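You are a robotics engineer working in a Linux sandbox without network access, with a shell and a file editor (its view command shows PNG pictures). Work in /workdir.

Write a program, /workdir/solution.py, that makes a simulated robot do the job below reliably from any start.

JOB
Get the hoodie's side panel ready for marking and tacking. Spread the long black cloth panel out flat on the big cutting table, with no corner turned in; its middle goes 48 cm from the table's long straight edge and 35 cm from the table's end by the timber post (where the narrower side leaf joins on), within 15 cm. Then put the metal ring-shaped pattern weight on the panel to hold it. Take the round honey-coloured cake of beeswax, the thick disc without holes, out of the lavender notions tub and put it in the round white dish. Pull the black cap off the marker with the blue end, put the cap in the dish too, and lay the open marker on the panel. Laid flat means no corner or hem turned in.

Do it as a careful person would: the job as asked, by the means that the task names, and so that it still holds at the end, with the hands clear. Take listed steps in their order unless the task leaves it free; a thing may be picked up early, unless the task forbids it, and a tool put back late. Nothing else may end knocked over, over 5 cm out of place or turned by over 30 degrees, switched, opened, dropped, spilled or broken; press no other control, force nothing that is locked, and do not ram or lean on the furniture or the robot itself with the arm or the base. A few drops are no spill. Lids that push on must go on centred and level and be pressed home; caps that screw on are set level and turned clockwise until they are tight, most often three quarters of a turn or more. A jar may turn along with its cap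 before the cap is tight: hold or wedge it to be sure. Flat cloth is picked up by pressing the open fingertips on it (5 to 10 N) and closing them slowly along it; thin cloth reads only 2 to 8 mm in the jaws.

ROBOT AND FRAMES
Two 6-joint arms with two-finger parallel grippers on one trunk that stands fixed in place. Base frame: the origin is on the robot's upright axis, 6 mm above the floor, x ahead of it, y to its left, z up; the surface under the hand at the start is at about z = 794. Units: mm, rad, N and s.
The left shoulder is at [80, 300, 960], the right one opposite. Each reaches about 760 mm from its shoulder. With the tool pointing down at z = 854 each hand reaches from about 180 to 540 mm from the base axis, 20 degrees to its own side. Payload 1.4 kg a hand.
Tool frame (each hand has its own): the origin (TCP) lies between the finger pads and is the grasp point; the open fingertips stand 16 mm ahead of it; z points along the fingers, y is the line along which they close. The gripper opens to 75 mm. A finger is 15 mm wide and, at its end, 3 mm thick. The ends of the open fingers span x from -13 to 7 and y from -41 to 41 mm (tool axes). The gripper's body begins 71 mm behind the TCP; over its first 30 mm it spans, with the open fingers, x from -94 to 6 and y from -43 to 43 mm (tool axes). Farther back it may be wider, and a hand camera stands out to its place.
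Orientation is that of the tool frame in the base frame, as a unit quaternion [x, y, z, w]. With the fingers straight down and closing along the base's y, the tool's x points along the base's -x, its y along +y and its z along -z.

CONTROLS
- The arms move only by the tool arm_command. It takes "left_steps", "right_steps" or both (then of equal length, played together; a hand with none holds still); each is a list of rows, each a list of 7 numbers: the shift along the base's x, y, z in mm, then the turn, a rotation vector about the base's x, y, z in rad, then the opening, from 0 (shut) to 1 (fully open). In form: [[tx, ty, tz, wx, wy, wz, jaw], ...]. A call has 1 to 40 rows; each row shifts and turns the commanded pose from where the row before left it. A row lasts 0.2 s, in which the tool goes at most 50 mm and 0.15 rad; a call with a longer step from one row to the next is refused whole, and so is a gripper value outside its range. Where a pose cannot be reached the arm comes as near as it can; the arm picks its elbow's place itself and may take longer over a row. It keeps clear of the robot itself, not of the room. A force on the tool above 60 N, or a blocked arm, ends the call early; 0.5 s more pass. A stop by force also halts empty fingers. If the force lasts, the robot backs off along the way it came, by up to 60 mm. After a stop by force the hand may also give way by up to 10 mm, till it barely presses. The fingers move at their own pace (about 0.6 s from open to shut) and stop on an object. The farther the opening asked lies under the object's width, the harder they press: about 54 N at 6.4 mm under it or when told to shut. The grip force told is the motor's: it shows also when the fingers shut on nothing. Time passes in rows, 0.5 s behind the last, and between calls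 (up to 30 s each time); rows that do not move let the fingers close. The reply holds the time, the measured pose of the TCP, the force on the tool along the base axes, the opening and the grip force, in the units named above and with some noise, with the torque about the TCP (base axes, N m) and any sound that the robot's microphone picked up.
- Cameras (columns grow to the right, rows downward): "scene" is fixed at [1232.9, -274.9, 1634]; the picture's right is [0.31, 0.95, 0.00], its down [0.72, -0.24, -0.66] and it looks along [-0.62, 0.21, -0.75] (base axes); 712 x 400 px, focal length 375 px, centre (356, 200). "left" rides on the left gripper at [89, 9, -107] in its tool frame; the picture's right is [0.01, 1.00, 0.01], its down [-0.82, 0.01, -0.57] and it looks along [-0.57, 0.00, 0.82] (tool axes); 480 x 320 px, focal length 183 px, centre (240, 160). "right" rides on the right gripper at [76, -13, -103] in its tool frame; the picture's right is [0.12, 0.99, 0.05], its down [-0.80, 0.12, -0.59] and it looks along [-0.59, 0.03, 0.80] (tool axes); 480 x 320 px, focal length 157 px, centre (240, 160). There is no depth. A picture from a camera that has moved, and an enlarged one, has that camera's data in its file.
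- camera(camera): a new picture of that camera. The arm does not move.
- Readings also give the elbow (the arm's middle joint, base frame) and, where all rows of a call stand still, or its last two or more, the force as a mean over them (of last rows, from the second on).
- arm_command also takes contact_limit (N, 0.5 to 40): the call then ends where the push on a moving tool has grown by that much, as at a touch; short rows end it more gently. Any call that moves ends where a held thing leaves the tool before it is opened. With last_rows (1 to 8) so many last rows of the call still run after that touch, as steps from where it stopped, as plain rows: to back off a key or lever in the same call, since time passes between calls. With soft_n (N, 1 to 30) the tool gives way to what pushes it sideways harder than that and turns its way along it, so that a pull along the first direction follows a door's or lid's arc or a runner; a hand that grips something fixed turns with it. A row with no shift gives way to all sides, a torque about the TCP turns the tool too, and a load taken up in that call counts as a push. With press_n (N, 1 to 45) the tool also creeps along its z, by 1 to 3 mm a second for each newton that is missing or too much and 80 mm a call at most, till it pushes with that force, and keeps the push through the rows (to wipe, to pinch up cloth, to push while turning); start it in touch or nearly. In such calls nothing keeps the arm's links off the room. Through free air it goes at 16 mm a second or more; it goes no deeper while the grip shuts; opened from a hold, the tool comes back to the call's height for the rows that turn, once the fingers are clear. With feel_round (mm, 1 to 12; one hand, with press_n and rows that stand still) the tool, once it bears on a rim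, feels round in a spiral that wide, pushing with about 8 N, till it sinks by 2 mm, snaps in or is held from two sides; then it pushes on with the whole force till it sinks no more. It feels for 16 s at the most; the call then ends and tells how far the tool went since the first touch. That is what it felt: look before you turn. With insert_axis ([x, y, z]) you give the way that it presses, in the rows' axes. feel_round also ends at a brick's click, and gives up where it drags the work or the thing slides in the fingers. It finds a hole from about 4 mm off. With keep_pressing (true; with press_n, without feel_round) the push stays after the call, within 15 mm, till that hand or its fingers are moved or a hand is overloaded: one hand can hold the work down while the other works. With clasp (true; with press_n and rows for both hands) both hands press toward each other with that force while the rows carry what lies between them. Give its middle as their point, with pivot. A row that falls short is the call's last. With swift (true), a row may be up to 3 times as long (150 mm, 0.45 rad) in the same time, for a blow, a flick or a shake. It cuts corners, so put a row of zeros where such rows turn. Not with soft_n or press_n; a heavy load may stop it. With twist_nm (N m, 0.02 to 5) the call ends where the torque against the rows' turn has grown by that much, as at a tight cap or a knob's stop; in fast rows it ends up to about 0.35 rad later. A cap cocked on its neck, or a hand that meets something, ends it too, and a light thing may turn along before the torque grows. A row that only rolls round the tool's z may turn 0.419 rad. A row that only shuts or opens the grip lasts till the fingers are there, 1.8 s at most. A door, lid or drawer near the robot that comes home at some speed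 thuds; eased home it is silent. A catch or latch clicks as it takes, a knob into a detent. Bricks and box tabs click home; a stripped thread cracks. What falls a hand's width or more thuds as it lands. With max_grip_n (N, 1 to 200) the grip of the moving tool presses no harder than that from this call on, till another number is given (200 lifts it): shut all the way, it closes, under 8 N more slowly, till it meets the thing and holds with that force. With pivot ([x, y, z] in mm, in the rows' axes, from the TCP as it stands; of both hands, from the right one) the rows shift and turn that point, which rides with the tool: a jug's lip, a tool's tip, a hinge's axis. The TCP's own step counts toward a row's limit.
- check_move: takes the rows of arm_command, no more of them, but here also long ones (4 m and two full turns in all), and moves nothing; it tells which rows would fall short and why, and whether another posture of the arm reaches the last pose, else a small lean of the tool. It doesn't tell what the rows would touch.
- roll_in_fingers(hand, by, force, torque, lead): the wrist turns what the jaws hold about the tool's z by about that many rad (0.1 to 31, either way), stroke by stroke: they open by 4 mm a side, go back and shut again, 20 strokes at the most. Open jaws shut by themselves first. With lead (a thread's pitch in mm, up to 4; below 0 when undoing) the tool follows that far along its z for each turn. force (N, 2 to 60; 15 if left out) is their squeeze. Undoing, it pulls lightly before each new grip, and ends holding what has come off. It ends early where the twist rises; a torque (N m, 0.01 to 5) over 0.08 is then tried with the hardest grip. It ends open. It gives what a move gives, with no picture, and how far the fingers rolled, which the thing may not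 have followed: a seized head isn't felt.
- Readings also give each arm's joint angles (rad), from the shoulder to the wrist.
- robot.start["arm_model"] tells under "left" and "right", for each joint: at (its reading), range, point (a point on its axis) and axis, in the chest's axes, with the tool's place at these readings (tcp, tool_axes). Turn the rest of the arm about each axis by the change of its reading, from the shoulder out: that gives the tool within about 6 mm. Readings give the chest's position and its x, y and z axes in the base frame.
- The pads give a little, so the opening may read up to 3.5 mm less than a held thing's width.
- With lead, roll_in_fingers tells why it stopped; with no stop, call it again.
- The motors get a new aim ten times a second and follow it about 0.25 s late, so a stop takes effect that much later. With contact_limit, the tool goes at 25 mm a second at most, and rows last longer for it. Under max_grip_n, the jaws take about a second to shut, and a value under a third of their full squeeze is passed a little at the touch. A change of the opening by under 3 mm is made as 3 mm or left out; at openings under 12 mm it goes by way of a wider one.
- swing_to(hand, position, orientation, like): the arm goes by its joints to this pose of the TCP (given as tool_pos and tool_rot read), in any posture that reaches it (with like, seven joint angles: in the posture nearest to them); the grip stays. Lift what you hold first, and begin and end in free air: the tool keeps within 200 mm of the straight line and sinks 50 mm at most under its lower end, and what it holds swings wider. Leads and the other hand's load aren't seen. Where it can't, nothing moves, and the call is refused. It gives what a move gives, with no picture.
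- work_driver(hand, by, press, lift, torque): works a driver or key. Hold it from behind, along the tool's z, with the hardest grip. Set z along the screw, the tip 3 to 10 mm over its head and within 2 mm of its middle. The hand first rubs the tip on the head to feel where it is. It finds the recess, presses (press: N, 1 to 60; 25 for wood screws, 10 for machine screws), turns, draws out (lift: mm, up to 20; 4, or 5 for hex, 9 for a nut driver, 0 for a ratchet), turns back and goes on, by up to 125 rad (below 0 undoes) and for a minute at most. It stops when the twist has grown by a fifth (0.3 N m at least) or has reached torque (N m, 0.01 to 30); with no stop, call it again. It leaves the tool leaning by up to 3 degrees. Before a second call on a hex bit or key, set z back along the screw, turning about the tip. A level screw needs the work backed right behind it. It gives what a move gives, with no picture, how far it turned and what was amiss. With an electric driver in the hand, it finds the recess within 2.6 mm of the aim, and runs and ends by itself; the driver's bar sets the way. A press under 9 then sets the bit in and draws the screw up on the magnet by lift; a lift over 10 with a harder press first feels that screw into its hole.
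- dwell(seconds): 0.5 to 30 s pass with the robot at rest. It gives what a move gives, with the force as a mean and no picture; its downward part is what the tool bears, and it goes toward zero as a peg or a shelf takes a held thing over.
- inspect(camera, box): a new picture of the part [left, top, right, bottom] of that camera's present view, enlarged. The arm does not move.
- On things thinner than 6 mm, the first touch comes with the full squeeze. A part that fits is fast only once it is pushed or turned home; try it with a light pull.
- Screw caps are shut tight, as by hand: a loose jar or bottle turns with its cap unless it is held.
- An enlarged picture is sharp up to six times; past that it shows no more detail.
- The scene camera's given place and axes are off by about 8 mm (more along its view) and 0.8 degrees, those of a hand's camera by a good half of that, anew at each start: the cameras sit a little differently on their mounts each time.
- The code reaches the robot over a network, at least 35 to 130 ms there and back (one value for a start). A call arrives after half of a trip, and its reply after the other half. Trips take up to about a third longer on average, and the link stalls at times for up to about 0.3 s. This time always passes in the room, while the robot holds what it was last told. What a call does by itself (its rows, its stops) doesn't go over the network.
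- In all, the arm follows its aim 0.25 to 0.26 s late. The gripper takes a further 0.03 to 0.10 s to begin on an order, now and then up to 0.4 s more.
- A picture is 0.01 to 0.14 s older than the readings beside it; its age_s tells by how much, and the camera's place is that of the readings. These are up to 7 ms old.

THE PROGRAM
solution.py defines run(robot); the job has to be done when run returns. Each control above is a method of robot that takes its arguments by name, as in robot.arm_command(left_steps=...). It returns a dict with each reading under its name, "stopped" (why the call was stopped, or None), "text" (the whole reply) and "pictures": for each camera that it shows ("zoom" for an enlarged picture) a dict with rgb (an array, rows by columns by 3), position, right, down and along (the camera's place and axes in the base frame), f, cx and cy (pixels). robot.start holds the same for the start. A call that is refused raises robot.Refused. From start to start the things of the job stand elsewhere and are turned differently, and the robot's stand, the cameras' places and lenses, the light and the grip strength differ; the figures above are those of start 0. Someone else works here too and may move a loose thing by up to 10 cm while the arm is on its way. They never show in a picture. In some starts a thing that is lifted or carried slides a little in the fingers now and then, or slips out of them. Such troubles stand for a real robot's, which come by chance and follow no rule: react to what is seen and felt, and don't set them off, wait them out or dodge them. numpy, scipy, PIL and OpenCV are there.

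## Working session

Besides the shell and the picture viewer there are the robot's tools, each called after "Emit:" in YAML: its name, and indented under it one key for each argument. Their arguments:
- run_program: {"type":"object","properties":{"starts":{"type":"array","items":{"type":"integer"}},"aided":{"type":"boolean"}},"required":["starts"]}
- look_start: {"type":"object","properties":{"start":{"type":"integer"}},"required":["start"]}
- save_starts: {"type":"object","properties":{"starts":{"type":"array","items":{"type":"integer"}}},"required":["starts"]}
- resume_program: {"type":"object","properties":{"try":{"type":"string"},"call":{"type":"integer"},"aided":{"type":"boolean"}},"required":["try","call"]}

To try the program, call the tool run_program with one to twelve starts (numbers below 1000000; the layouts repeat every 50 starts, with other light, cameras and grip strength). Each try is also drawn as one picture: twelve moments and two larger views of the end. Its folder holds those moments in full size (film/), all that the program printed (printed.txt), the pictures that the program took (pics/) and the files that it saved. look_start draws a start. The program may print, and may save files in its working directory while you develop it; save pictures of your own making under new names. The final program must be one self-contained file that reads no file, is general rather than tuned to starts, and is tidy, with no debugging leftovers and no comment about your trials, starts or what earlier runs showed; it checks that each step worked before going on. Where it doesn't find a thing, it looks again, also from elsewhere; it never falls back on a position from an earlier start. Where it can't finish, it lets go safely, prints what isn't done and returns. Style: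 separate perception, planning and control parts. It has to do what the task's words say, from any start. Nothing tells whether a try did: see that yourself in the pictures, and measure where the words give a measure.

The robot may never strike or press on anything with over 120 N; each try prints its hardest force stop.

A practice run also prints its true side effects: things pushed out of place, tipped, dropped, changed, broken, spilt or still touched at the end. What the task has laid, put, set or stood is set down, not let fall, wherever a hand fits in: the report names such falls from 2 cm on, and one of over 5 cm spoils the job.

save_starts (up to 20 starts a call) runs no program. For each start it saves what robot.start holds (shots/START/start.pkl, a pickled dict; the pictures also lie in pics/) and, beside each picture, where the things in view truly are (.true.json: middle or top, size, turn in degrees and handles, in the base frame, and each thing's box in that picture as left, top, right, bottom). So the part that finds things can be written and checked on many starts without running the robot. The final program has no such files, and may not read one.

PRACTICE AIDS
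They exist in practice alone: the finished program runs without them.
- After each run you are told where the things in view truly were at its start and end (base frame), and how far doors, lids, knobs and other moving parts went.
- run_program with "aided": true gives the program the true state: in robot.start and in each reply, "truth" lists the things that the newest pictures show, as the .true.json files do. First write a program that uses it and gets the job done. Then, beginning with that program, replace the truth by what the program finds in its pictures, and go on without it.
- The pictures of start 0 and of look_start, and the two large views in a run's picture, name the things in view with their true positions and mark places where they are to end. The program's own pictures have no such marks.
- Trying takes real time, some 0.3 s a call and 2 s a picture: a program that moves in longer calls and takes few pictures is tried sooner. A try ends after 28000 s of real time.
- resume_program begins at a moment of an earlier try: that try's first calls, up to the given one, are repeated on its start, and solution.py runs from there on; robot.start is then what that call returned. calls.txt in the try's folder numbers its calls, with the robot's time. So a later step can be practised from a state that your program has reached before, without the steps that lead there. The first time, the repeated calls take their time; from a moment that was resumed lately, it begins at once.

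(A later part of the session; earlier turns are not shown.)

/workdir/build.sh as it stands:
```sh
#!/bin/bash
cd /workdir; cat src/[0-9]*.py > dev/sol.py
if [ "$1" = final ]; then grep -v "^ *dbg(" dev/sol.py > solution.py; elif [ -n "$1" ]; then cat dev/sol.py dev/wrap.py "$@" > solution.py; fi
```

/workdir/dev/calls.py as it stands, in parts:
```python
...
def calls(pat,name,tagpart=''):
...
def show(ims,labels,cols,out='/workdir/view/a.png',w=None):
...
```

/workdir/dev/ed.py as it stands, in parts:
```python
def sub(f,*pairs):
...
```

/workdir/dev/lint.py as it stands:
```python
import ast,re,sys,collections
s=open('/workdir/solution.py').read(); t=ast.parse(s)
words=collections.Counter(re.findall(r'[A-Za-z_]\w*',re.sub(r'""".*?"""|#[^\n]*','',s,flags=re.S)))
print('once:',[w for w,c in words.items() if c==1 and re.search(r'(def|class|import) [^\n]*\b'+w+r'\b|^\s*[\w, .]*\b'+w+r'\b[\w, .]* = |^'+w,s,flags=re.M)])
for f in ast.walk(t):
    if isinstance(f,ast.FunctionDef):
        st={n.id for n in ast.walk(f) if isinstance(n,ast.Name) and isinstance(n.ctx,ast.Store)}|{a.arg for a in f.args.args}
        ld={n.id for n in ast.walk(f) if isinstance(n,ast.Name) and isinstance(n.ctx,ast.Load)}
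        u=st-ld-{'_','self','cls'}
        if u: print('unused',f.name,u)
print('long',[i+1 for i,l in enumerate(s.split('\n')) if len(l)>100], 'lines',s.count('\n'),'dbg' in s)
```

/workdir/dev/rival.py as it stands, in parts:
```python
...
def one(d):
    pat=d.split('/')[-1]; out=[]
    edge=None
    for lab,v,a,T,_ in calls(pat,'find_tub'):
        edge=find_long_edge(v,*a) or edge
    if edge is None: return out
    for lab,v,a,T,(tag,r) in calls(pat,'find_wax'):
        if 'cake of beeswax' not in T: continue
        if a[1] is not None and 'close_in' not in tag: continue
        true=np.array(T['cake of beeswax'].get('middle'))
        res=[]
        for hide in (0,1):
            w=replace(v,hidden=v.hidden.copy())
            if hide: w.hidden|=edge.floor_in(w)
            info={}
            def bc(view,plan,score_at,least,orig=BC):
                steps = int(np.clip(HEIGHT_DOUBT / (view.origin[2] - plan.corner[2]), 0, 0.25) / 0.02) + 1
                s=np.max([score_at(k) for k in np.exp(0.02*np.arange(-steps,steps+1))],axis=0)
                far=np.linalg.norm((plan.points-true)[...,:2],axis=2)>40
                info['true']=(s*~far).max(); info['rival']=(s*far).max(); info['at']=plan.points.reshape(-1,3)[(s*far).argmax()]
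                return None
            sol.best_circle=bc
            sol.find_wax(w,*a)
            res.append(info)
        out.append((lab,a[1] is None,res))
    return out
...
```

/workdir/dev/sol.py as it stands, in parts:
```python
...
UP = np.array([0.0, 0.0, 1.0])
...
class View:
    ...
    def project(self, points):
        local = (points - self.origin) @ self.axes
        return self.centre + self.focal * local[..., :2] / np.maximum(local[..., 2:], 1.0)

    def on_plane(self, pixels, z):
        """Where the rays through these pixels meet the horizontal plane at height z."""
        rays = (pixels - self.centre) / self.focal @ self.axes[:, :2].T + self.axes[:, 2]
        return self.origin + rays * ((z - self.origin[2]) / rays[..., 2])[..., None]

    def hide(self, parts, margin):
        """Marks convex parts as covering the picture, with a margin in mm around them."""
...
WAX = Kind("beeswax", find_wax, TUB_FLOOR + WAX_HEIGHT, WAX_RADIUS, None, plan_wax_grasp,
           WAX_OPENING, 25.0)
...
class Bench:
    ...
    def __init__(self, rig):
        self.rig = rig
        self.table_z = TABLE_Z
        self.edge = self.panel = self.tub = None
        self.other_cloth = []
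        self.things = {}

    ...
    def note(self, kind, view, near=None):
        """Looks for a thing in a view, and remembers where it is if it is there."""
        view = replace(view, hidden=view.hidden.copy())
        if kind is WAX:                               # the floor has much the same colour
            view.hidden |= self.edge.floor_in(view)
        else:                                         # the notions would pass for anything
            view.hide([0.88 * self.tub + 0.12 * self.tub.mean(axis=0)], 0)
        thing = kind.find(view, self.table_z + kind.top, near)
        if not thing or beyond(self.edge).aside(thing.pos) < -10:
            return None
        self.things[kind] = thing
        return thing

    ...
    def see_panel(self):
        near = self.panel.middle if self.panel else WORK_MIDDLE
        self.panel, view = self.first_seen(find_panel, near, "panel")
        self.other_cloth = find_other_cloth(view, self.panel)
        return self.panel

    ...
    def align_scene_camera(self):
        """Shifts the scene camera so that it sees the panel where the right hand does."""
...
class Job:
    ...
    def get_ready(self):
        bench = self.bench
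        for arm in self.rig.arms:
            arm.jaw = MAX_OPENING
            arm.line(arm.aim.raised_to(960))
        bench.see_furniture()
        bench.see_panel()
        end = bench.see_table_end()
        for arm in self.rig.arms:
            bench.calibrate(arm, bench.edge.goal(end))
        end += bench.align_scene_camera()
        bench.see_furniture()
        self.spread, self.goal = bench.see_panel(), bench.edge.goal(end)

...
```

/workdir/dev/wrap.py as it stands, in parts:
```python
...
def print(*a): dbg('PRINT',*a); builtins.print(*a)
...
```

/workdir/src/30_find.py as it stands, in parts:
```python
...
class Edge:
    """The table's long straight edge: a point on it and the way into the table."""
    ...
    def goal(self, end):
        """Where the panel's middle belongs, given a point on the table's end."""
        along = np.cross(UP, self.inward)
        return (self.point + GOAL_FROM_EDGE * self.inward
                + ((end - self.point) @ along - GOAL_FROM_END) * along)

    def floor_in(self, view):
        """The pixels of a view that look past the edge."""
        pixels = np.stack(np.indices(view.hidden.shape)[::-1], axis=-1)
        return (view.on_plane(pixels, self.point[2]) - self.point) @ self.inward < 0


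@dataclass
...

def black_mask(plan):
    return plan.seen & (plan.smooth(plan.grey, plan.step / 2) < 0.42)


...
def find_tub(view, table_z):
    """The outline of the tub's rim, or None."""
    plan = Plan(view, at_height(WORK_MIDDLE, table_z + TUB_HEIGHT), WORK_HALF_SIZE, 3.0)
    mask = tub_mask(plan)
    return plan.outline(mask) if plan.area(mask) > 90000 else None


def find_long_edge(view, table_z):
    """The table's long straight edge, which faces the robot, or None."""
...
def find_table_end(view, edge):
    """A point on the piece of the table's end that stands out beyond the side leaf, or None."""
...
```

```bash
cd /workdir/dev; sed -i "s/\.get('middle')/['centre']/" rival.py; time timeout 560 python3 rival.py 2>&1 | tail -40
```

```text
/workdir/dev/sol.py:324: RuntimeWarning: divide by zero encountered in divide
  return self.origin + rays * ((z - self.origin[2]) / rays[..., 2])[..., None]
/workdir/dev/sol.py:324: RuntimeWarning: invalid value encountered in multiply
  return self.origin + rays * ((z - self.origin[2]) / rays[..., 2])[..., None]
/workdir/dev/sol.py:452: RuntimeWarning: invalid value encountered in matmul
  return (view.on_plane(pixels, self.point[2]) - self.point) @ self.inward < 0
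scene 97
 hide 0 true pct [0.0, 0.0, 0.0, -0.0, 0.47]
    037/202:78 0.49 0.51 [200.   74.  815.2]
    028/150:102 0.0 0.47 [200.   80.  813.5]
    032/179:102 0.63 0.46 [274.   64.  817.7]
    028/150:112 0.93 0.45 [674.  362.  813.5]
    028/151:75 0.95 0.45 [458.  -46.  821.9]
    028/159:76 0.0 0.42 [220.  128.  826.3]
    034/13:80 0.31 0.39 [218.   46.  815.5]
 hide 1 true pct [0.0, 0.0, 0.0, 0.0, 0.47]
    028/151:75 0.95 0.45 [458.  -46.  821.9]
    028/150:112 0.93 0.45 [674.  362.  813.5]
    033/233:77 0.84 0.36 [754.  156.  813.6]
    028/154:81 0.87 0.32 [716.   96.  816.1]
    028/159:84 0.95 0.29 [692.  426.  826.3]
    026/127:175 -0.0 0.27 [688.  420.  822.2]
    033/183:167 0.37 0.24 [910.  124.  814.4]
hand 381
 hide 0 true pct [0.0, 0.74, 0.8, 0.83, 0.9]
    028/159:79 0.0 0.46 [242.2  73.8 826.3]
    027/126:130 0.9 0.45 [490.6  64.3 836.2]
    026/126:130 0.92 0.43 [490.9  64.1 836.2]
    028/159:81 0.0 0.35 [196.4  32.3 826.3]
    027/126:132 0.94 0.32 [482.3  65.8 836.2]
    026/126:249 0.82 0.32 [444.4  75.6 836.2]
    026/126:181 0.88 0.32 [474.7  70.8 836.2]
 hide 1 true pct [0.0, 0.74, 0.8, 0.83, 0.9]
    027/126:130 0.9 0.45 [490.6  64.3 836.2]
    026/126:130 0.92 0.43 [490.9  64.1 836.2]
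    027/126:132 0.94 0.32 [482.3  65.8 836.2]
    026/126:249 0.82 0.32 [444.4  75.6 836.2]
    026/126:181 0.88 0.32 [474.7  70.8 836.2]
    027/126:154 0.91 0.32 [489.7  64.5 836.2]
    035/26:128 0.87 0.32 [490.2  64.3 838. ]
real	2m10.065s
user	4m1.372s
sys	0m4.199s
```

```bash
cd /workdir; grep -n "on_plane" src/*.py | cut -c1-150; grep -n "\.hide(" src/*.py | cut -c1-150; python3 - <<'E'
import sys; sys.path.insert(0,'dev')
from ed import sub
sub('30',('''
    def floor_in(self, view):
        """The pixels of a view that look past the edge."""
        pixels = np.stack(np.indices(view.hidden.shape)[::-1], axis=-1)
        return (view.on_plane(pixels, self.point[2]) - self.point) @ self.inward < 0
''',''),
('''def black_mask(plan):''','''def without_floor(view, edge, end, tub):
    """The view without what lies past the table's long edge or its end, but for the tub."""
    points = view.on_plane(np.stack(np.indices(view.hidden.shape)[::-1], axis=-1), edge.point[2])
    past = (points - edge.point) @ edge.inward < 0
    past |= (points - end) @ np.cross(UP, edge.inward) > 0
    over_tub = replace(view, hidden=np.zeros_like(view.hidden))
    over_tub.hide([tub], 0)
    return replace(view, hidden=view.hidden | (past & (over_tub.hidden == 0)))


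def without_notions(view, tub):
    """The view without the inside of the tub."""
    view = replace(view, hidden=view.hidden.copy())
    view.hide([0.88 * tub + 0.12 * tub.mean(axis=0)], 0)
    return view


def black_mask(plan):'''))
sub('20',('''        return self.origin + rays * ((z - self.origin[2]) / rays[..., 2])[..., None]''',
'''        return self.origin + rays * (z - self.origin[2]) / np.minimum(rays[..., 2:], -1e-3)'''),
('''meet the horizontal plane at height z."""''','''meet the horizontal plane at height z, below it."""'''))
sub('60',('''        view = replace(view, hidden=view.hidden.copy())
        if kind is WAX:                               # the floor has much the same colour
            view.hidden |= self.edge.floor_in(view)
        else:                                         # the notions would pass for anything
            view.hide([0.88 * self.tub + 0.12 * self.tub.mean(axis=0)], 0)
''','''        if kind is WAX:                               # the floor has much the same colour
            view = without_floor(view, self.edge, self.end, self.tub)
        else:
            view = without_notions(view, self.tub)
'''),
('self.edge = self.panel = self.tub = None','self.edge = self.end = self.panel = self.tub = None'),
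('''        end += bench.align_scene_camera()
''','''        bench.end = end + bench.align_scene_camera()
'''),
('bench.see_panel(), bench.edge.goal(end)','bench.see_panel(), bench.edge.goal(bench.end)'))
E
./build.sh dev/none.py; grep -n "def find_table_end" -A5 src/30_find.py; grep -n "find_table_end" runs/037*/trace.txt
```

```text
src/20_view.py:36:    def on_plane(self, pixels, z):
src/30_find.py:26:        return (view.on_plane(pixels, self.point[2]) - self.point) @ self.inward < 0
src/30_find.py:320:    rim = view.on_plane(view.project(dish + (DISH_RADIUS - 3) * COMPASS), plan.corner[2])
src/30_find.py:340:        wax.pos = view.on_plane(view.project(wax.pos), wax.pos[2] - 2)  # its side adds to the disc
src/30_find.py:343:        points = view.on_plane(view.project(wax.pos), z) + around
src/30_find.py:414:    cap, barrel = (plan.fill(facing.on_plane(view.project(np.vstack(
src/30_find.py:424:    return plan.sample(fit, facing.on_plane(view.project(places), expected[2]))
src/60_job.py:246:                    seen.pos = view.on_plane(view.project(seen.pos),
src/50_control.py:228:            view.hide(parts, 3 if arm is carrier else 20)
src/60_job.py:94:            view.hide([0.88 * self.tub + 0.12 * self.tub.mean(axis=0)], 0)
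146:def find_table_end(view, edge):
147-    """A point on the piece of the table's end that stands out beyond the side leaf, or None."""
148-    plan = Plan(view, edge.point + (LEAF_WIDTH + 100) * edge.inward, (100, 600), 2.0,
149-                yaw_of(edge.inward))
150-    pale = plan.seen & (plan.smooth(plan.rgb.min(axis=2), 2.0) > 0.58)
151-    pale = plan.morph(pale & (plan.tint(BLUE, RED) < 0.15), cv2.MORPH_OPEN, 10)
7:[8] find_table_end [753.9 171.8 794. ]
```

```bash
cd /workdir; grep -n "facing" -B6 -A4 src/30_find.py | sed -n 1,50p
```

```text
418-    """For places near an expected one, how well a view shows a black cap on a white barrel there.
419-
420-    One or the other of the two stands out from whatever lies behind.
421-    """
422-    across, way = unit(np.cross(axis, UP)), unit(view.origin - expected)
423-    rim = expected + CAP_RADIUS * COMPASS[:, :2] @ [across, np.cross(axis, across)]
424:    facing = view.moved(expected, turn(np.arccos(way[2]) * unit(np.cross(way, UP))), 0)
425:    plan = Plan(facing, expected, 110, 1.0)
426:    cap, barrel = (plan.fill(facing.on_plane(view.project(np.vstack(
427-        [rim + end * CAP_LENGTH * axis for end in ends])), expected[2]))
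428-        for ends in ((0.5, -0.5), (-0.5, -1.8)))
429-    marker = cap | barrel
430-    around_cap, around_barrel = (plan.morph(part, cv2.MORPH_DILATE, 6) & ~marker
431-                                 for part in (cap, barrel))
432-    pattern = sum(weight * part / max(part.sum(), 1) for weight, part in (
433-        (1, cap), (-0.7, around_cap), (-1, marker & ~cap), (0.7, around_barrel)))
434-    fit = cv2.filter2D(black_mask(plan).astype(np.float32), -1, pattern)
435-    fit = plan.smooth(cv2.dilate(fit, plan.disc(2)), 1.5)
436:    return plan.sample(fit, facing.on_plane(view.project(places), expected[2]))
437-
438-
439-def find_held_cap(views, grip, axes):
440-    """The cap of a marker that is gripped near a point and lies along one of these axes."""
```

```bash
cd /workdir; sed -i 's/meet the horizontal plane at height z, below it\./meet the horizontal plane at a lower height z./' src/20_view.py; ./build.sh dev/none.py; cd dev; python3 - <<'E'
s=open('rival.py').read()
s=s.replace("edge=find_long_edge(v,*a) or edge","edge=find_long_edge(v,*a) or edge\n        t=find_tub(v,*a); tub=tub if t is None else t").replace("    edge=None\n","    edge=tub=end=None\n")
s=s.replace("    if edge is None: return out\n","""    if edge is None or tub is None: return out
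    for lab,v,a,T,_ in calls(pat,'find_table_end'):
        e=find_table_end(v,Edge(**a[0])); end=end if e is None else e
    if end is None: return out
""").replace("w.hidden|=edge.floor_in(w)","w=without_floor(w,edge,end,tub)")
s+="""    print('worse',[(r[0],round(r[2][0]['true'],2),round(r[2][1]['true'],2)) for r in R if r[2][1]['true']<r[2][0]['true']-0.04])
"""
open('rival.py','w').write(s)
E
time timeout 560 python3 rival.py 2>&1 | tail -40 | cut -c1-600
```

```text
scene 97
 hide 0 true pct [0.0, 0.0, 0.0, -0.0, 0.47]
    037/202:78 0.49 0.51 [200.   74.  815.2]
    028/150:102 0.0 0.47 [200.   80.  813.5]
    032/179:102 0.63 0.46 [274.   64.  817.7]
    028/150:112 0.93 0.45 [674.  362.  813.5]
    028/151:75 0.95 0.45 [458.  -46.  821.9]
    028/159:76 0.0 0.42 [220.  128.  826.3]
    034/13:80 0.31 0.39 [218.   46.  815.5]
 hide 1 true pct [0.0, -0.0, 0.0, 0.0, 0.47]
    028/151:75 0.95 0.46 [458.  -46.  821.9]
    034/183:77 0.41 0.19 [928.   20.  813.8]
    033/183:167 0.37 0.18 [926.   24.  814.4]
    026/127:175 -0.0 0.08 [ 958.  -518.   822.2]
    028/150:110 0.34 0.08 [254.   32.  813.5]
    025/122:74 0.0 0.0 [ 120.  -740.   821.9]
    025/123:78 0.76 0.0 [ 120. -740.  814.]
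hand 381
 hide 0 true pct [0.0, 0.74, 0.8, 0.83, 0.9]
    028/159:79 0.0 0.46 [242.2  73.8 826.3]
    027/126:130 0.9 0.45 [490.6  64.3 836.2]
    026/126:130 0.92 0.43 [490.9  64.1 836.2]
    028/159:81 0.0 0.35 [196.4  32.3 826.3]
    027/126:132 0.94 0.32 [482.3  65.8 836.2]
    026/126:249 0.82 0.32 [444.4  75.6 836.2]
    026/126:181 0.88 0.32 [474.7  70.8 836.2]
 hide 1 true pct [0.0, 0.74, 0.8, 0.83, 0.9]
    027/126:130 0.9 0.45 [490.6  64.3 836.2]
    026/126:130 0.92 0.43 [490.9  64.1 836.2]
    027/126:132 0.94 0.32 [482.3  65.8 836.2]
    026/126:249 0.82 0.32 [444.4  75.6 836.2]
    026/126:181 0.88 0.32 [474.7  70.8 836.2]
    027/126:154 0.91 0.32 [489.7  64.5 836.2]
    035/26:128 0.87 0.32 [490.2  64.3 838. ]
worse []
real	1m51.076s
user	3m25.905s
sys	0m4.493s
```

```bash
cd /workdir/dev; python3 - <<'E'
from calls import *
ims=[];labs=[]
for pat,idx,p in (('028_start151',75,[458,-46,821.9]),('027_start126',130,[490.6,64.3,836.2])):
  for lab,v,a,T,_ in calls(pat,'find_wax'):
    if lab.endswith(':%d'%idx):
        im=v.rgb.astype(np.uint8).copy(); u=v.project(np.array(p)); cv2.circle(im,(int(u[0]),int(u[1])),30,(255,0,0),1); ims.append(im);labs.append(lab)
show(ims,labs,2)
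E
```

```text
(no output)
```

View /workdir/view/a.png

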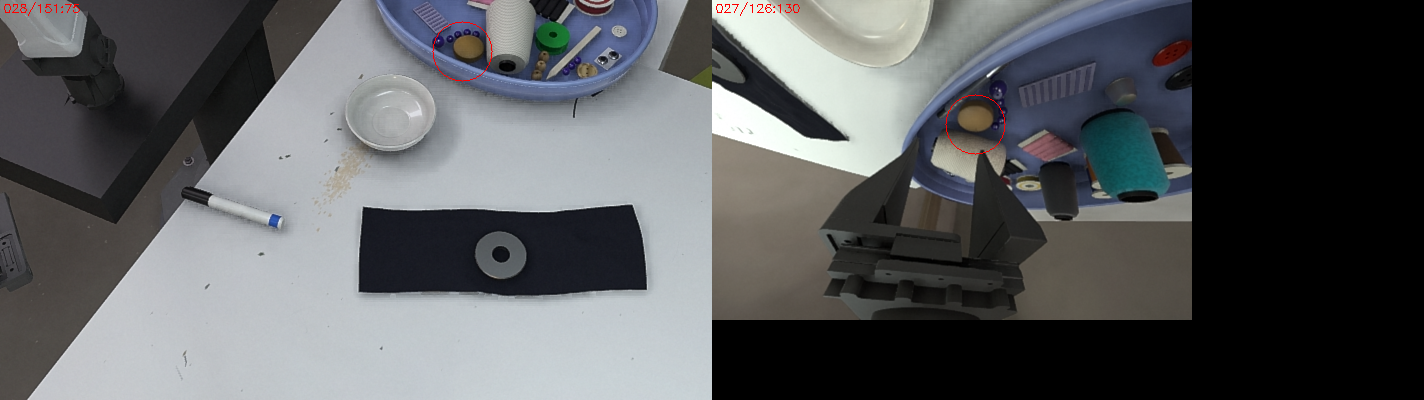

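```bash
cd /workdir; ./build.sh final; python3 dev/lint.py; md5sum solution.py; rm -rf src_v5; cp -r src src_v5
```

```text
once: ['numpy', 'Exception', 'an', 'run']
long [] lines 2103 False
a35bb1db904228ccc925a9b53420bfc2  solution.py
```

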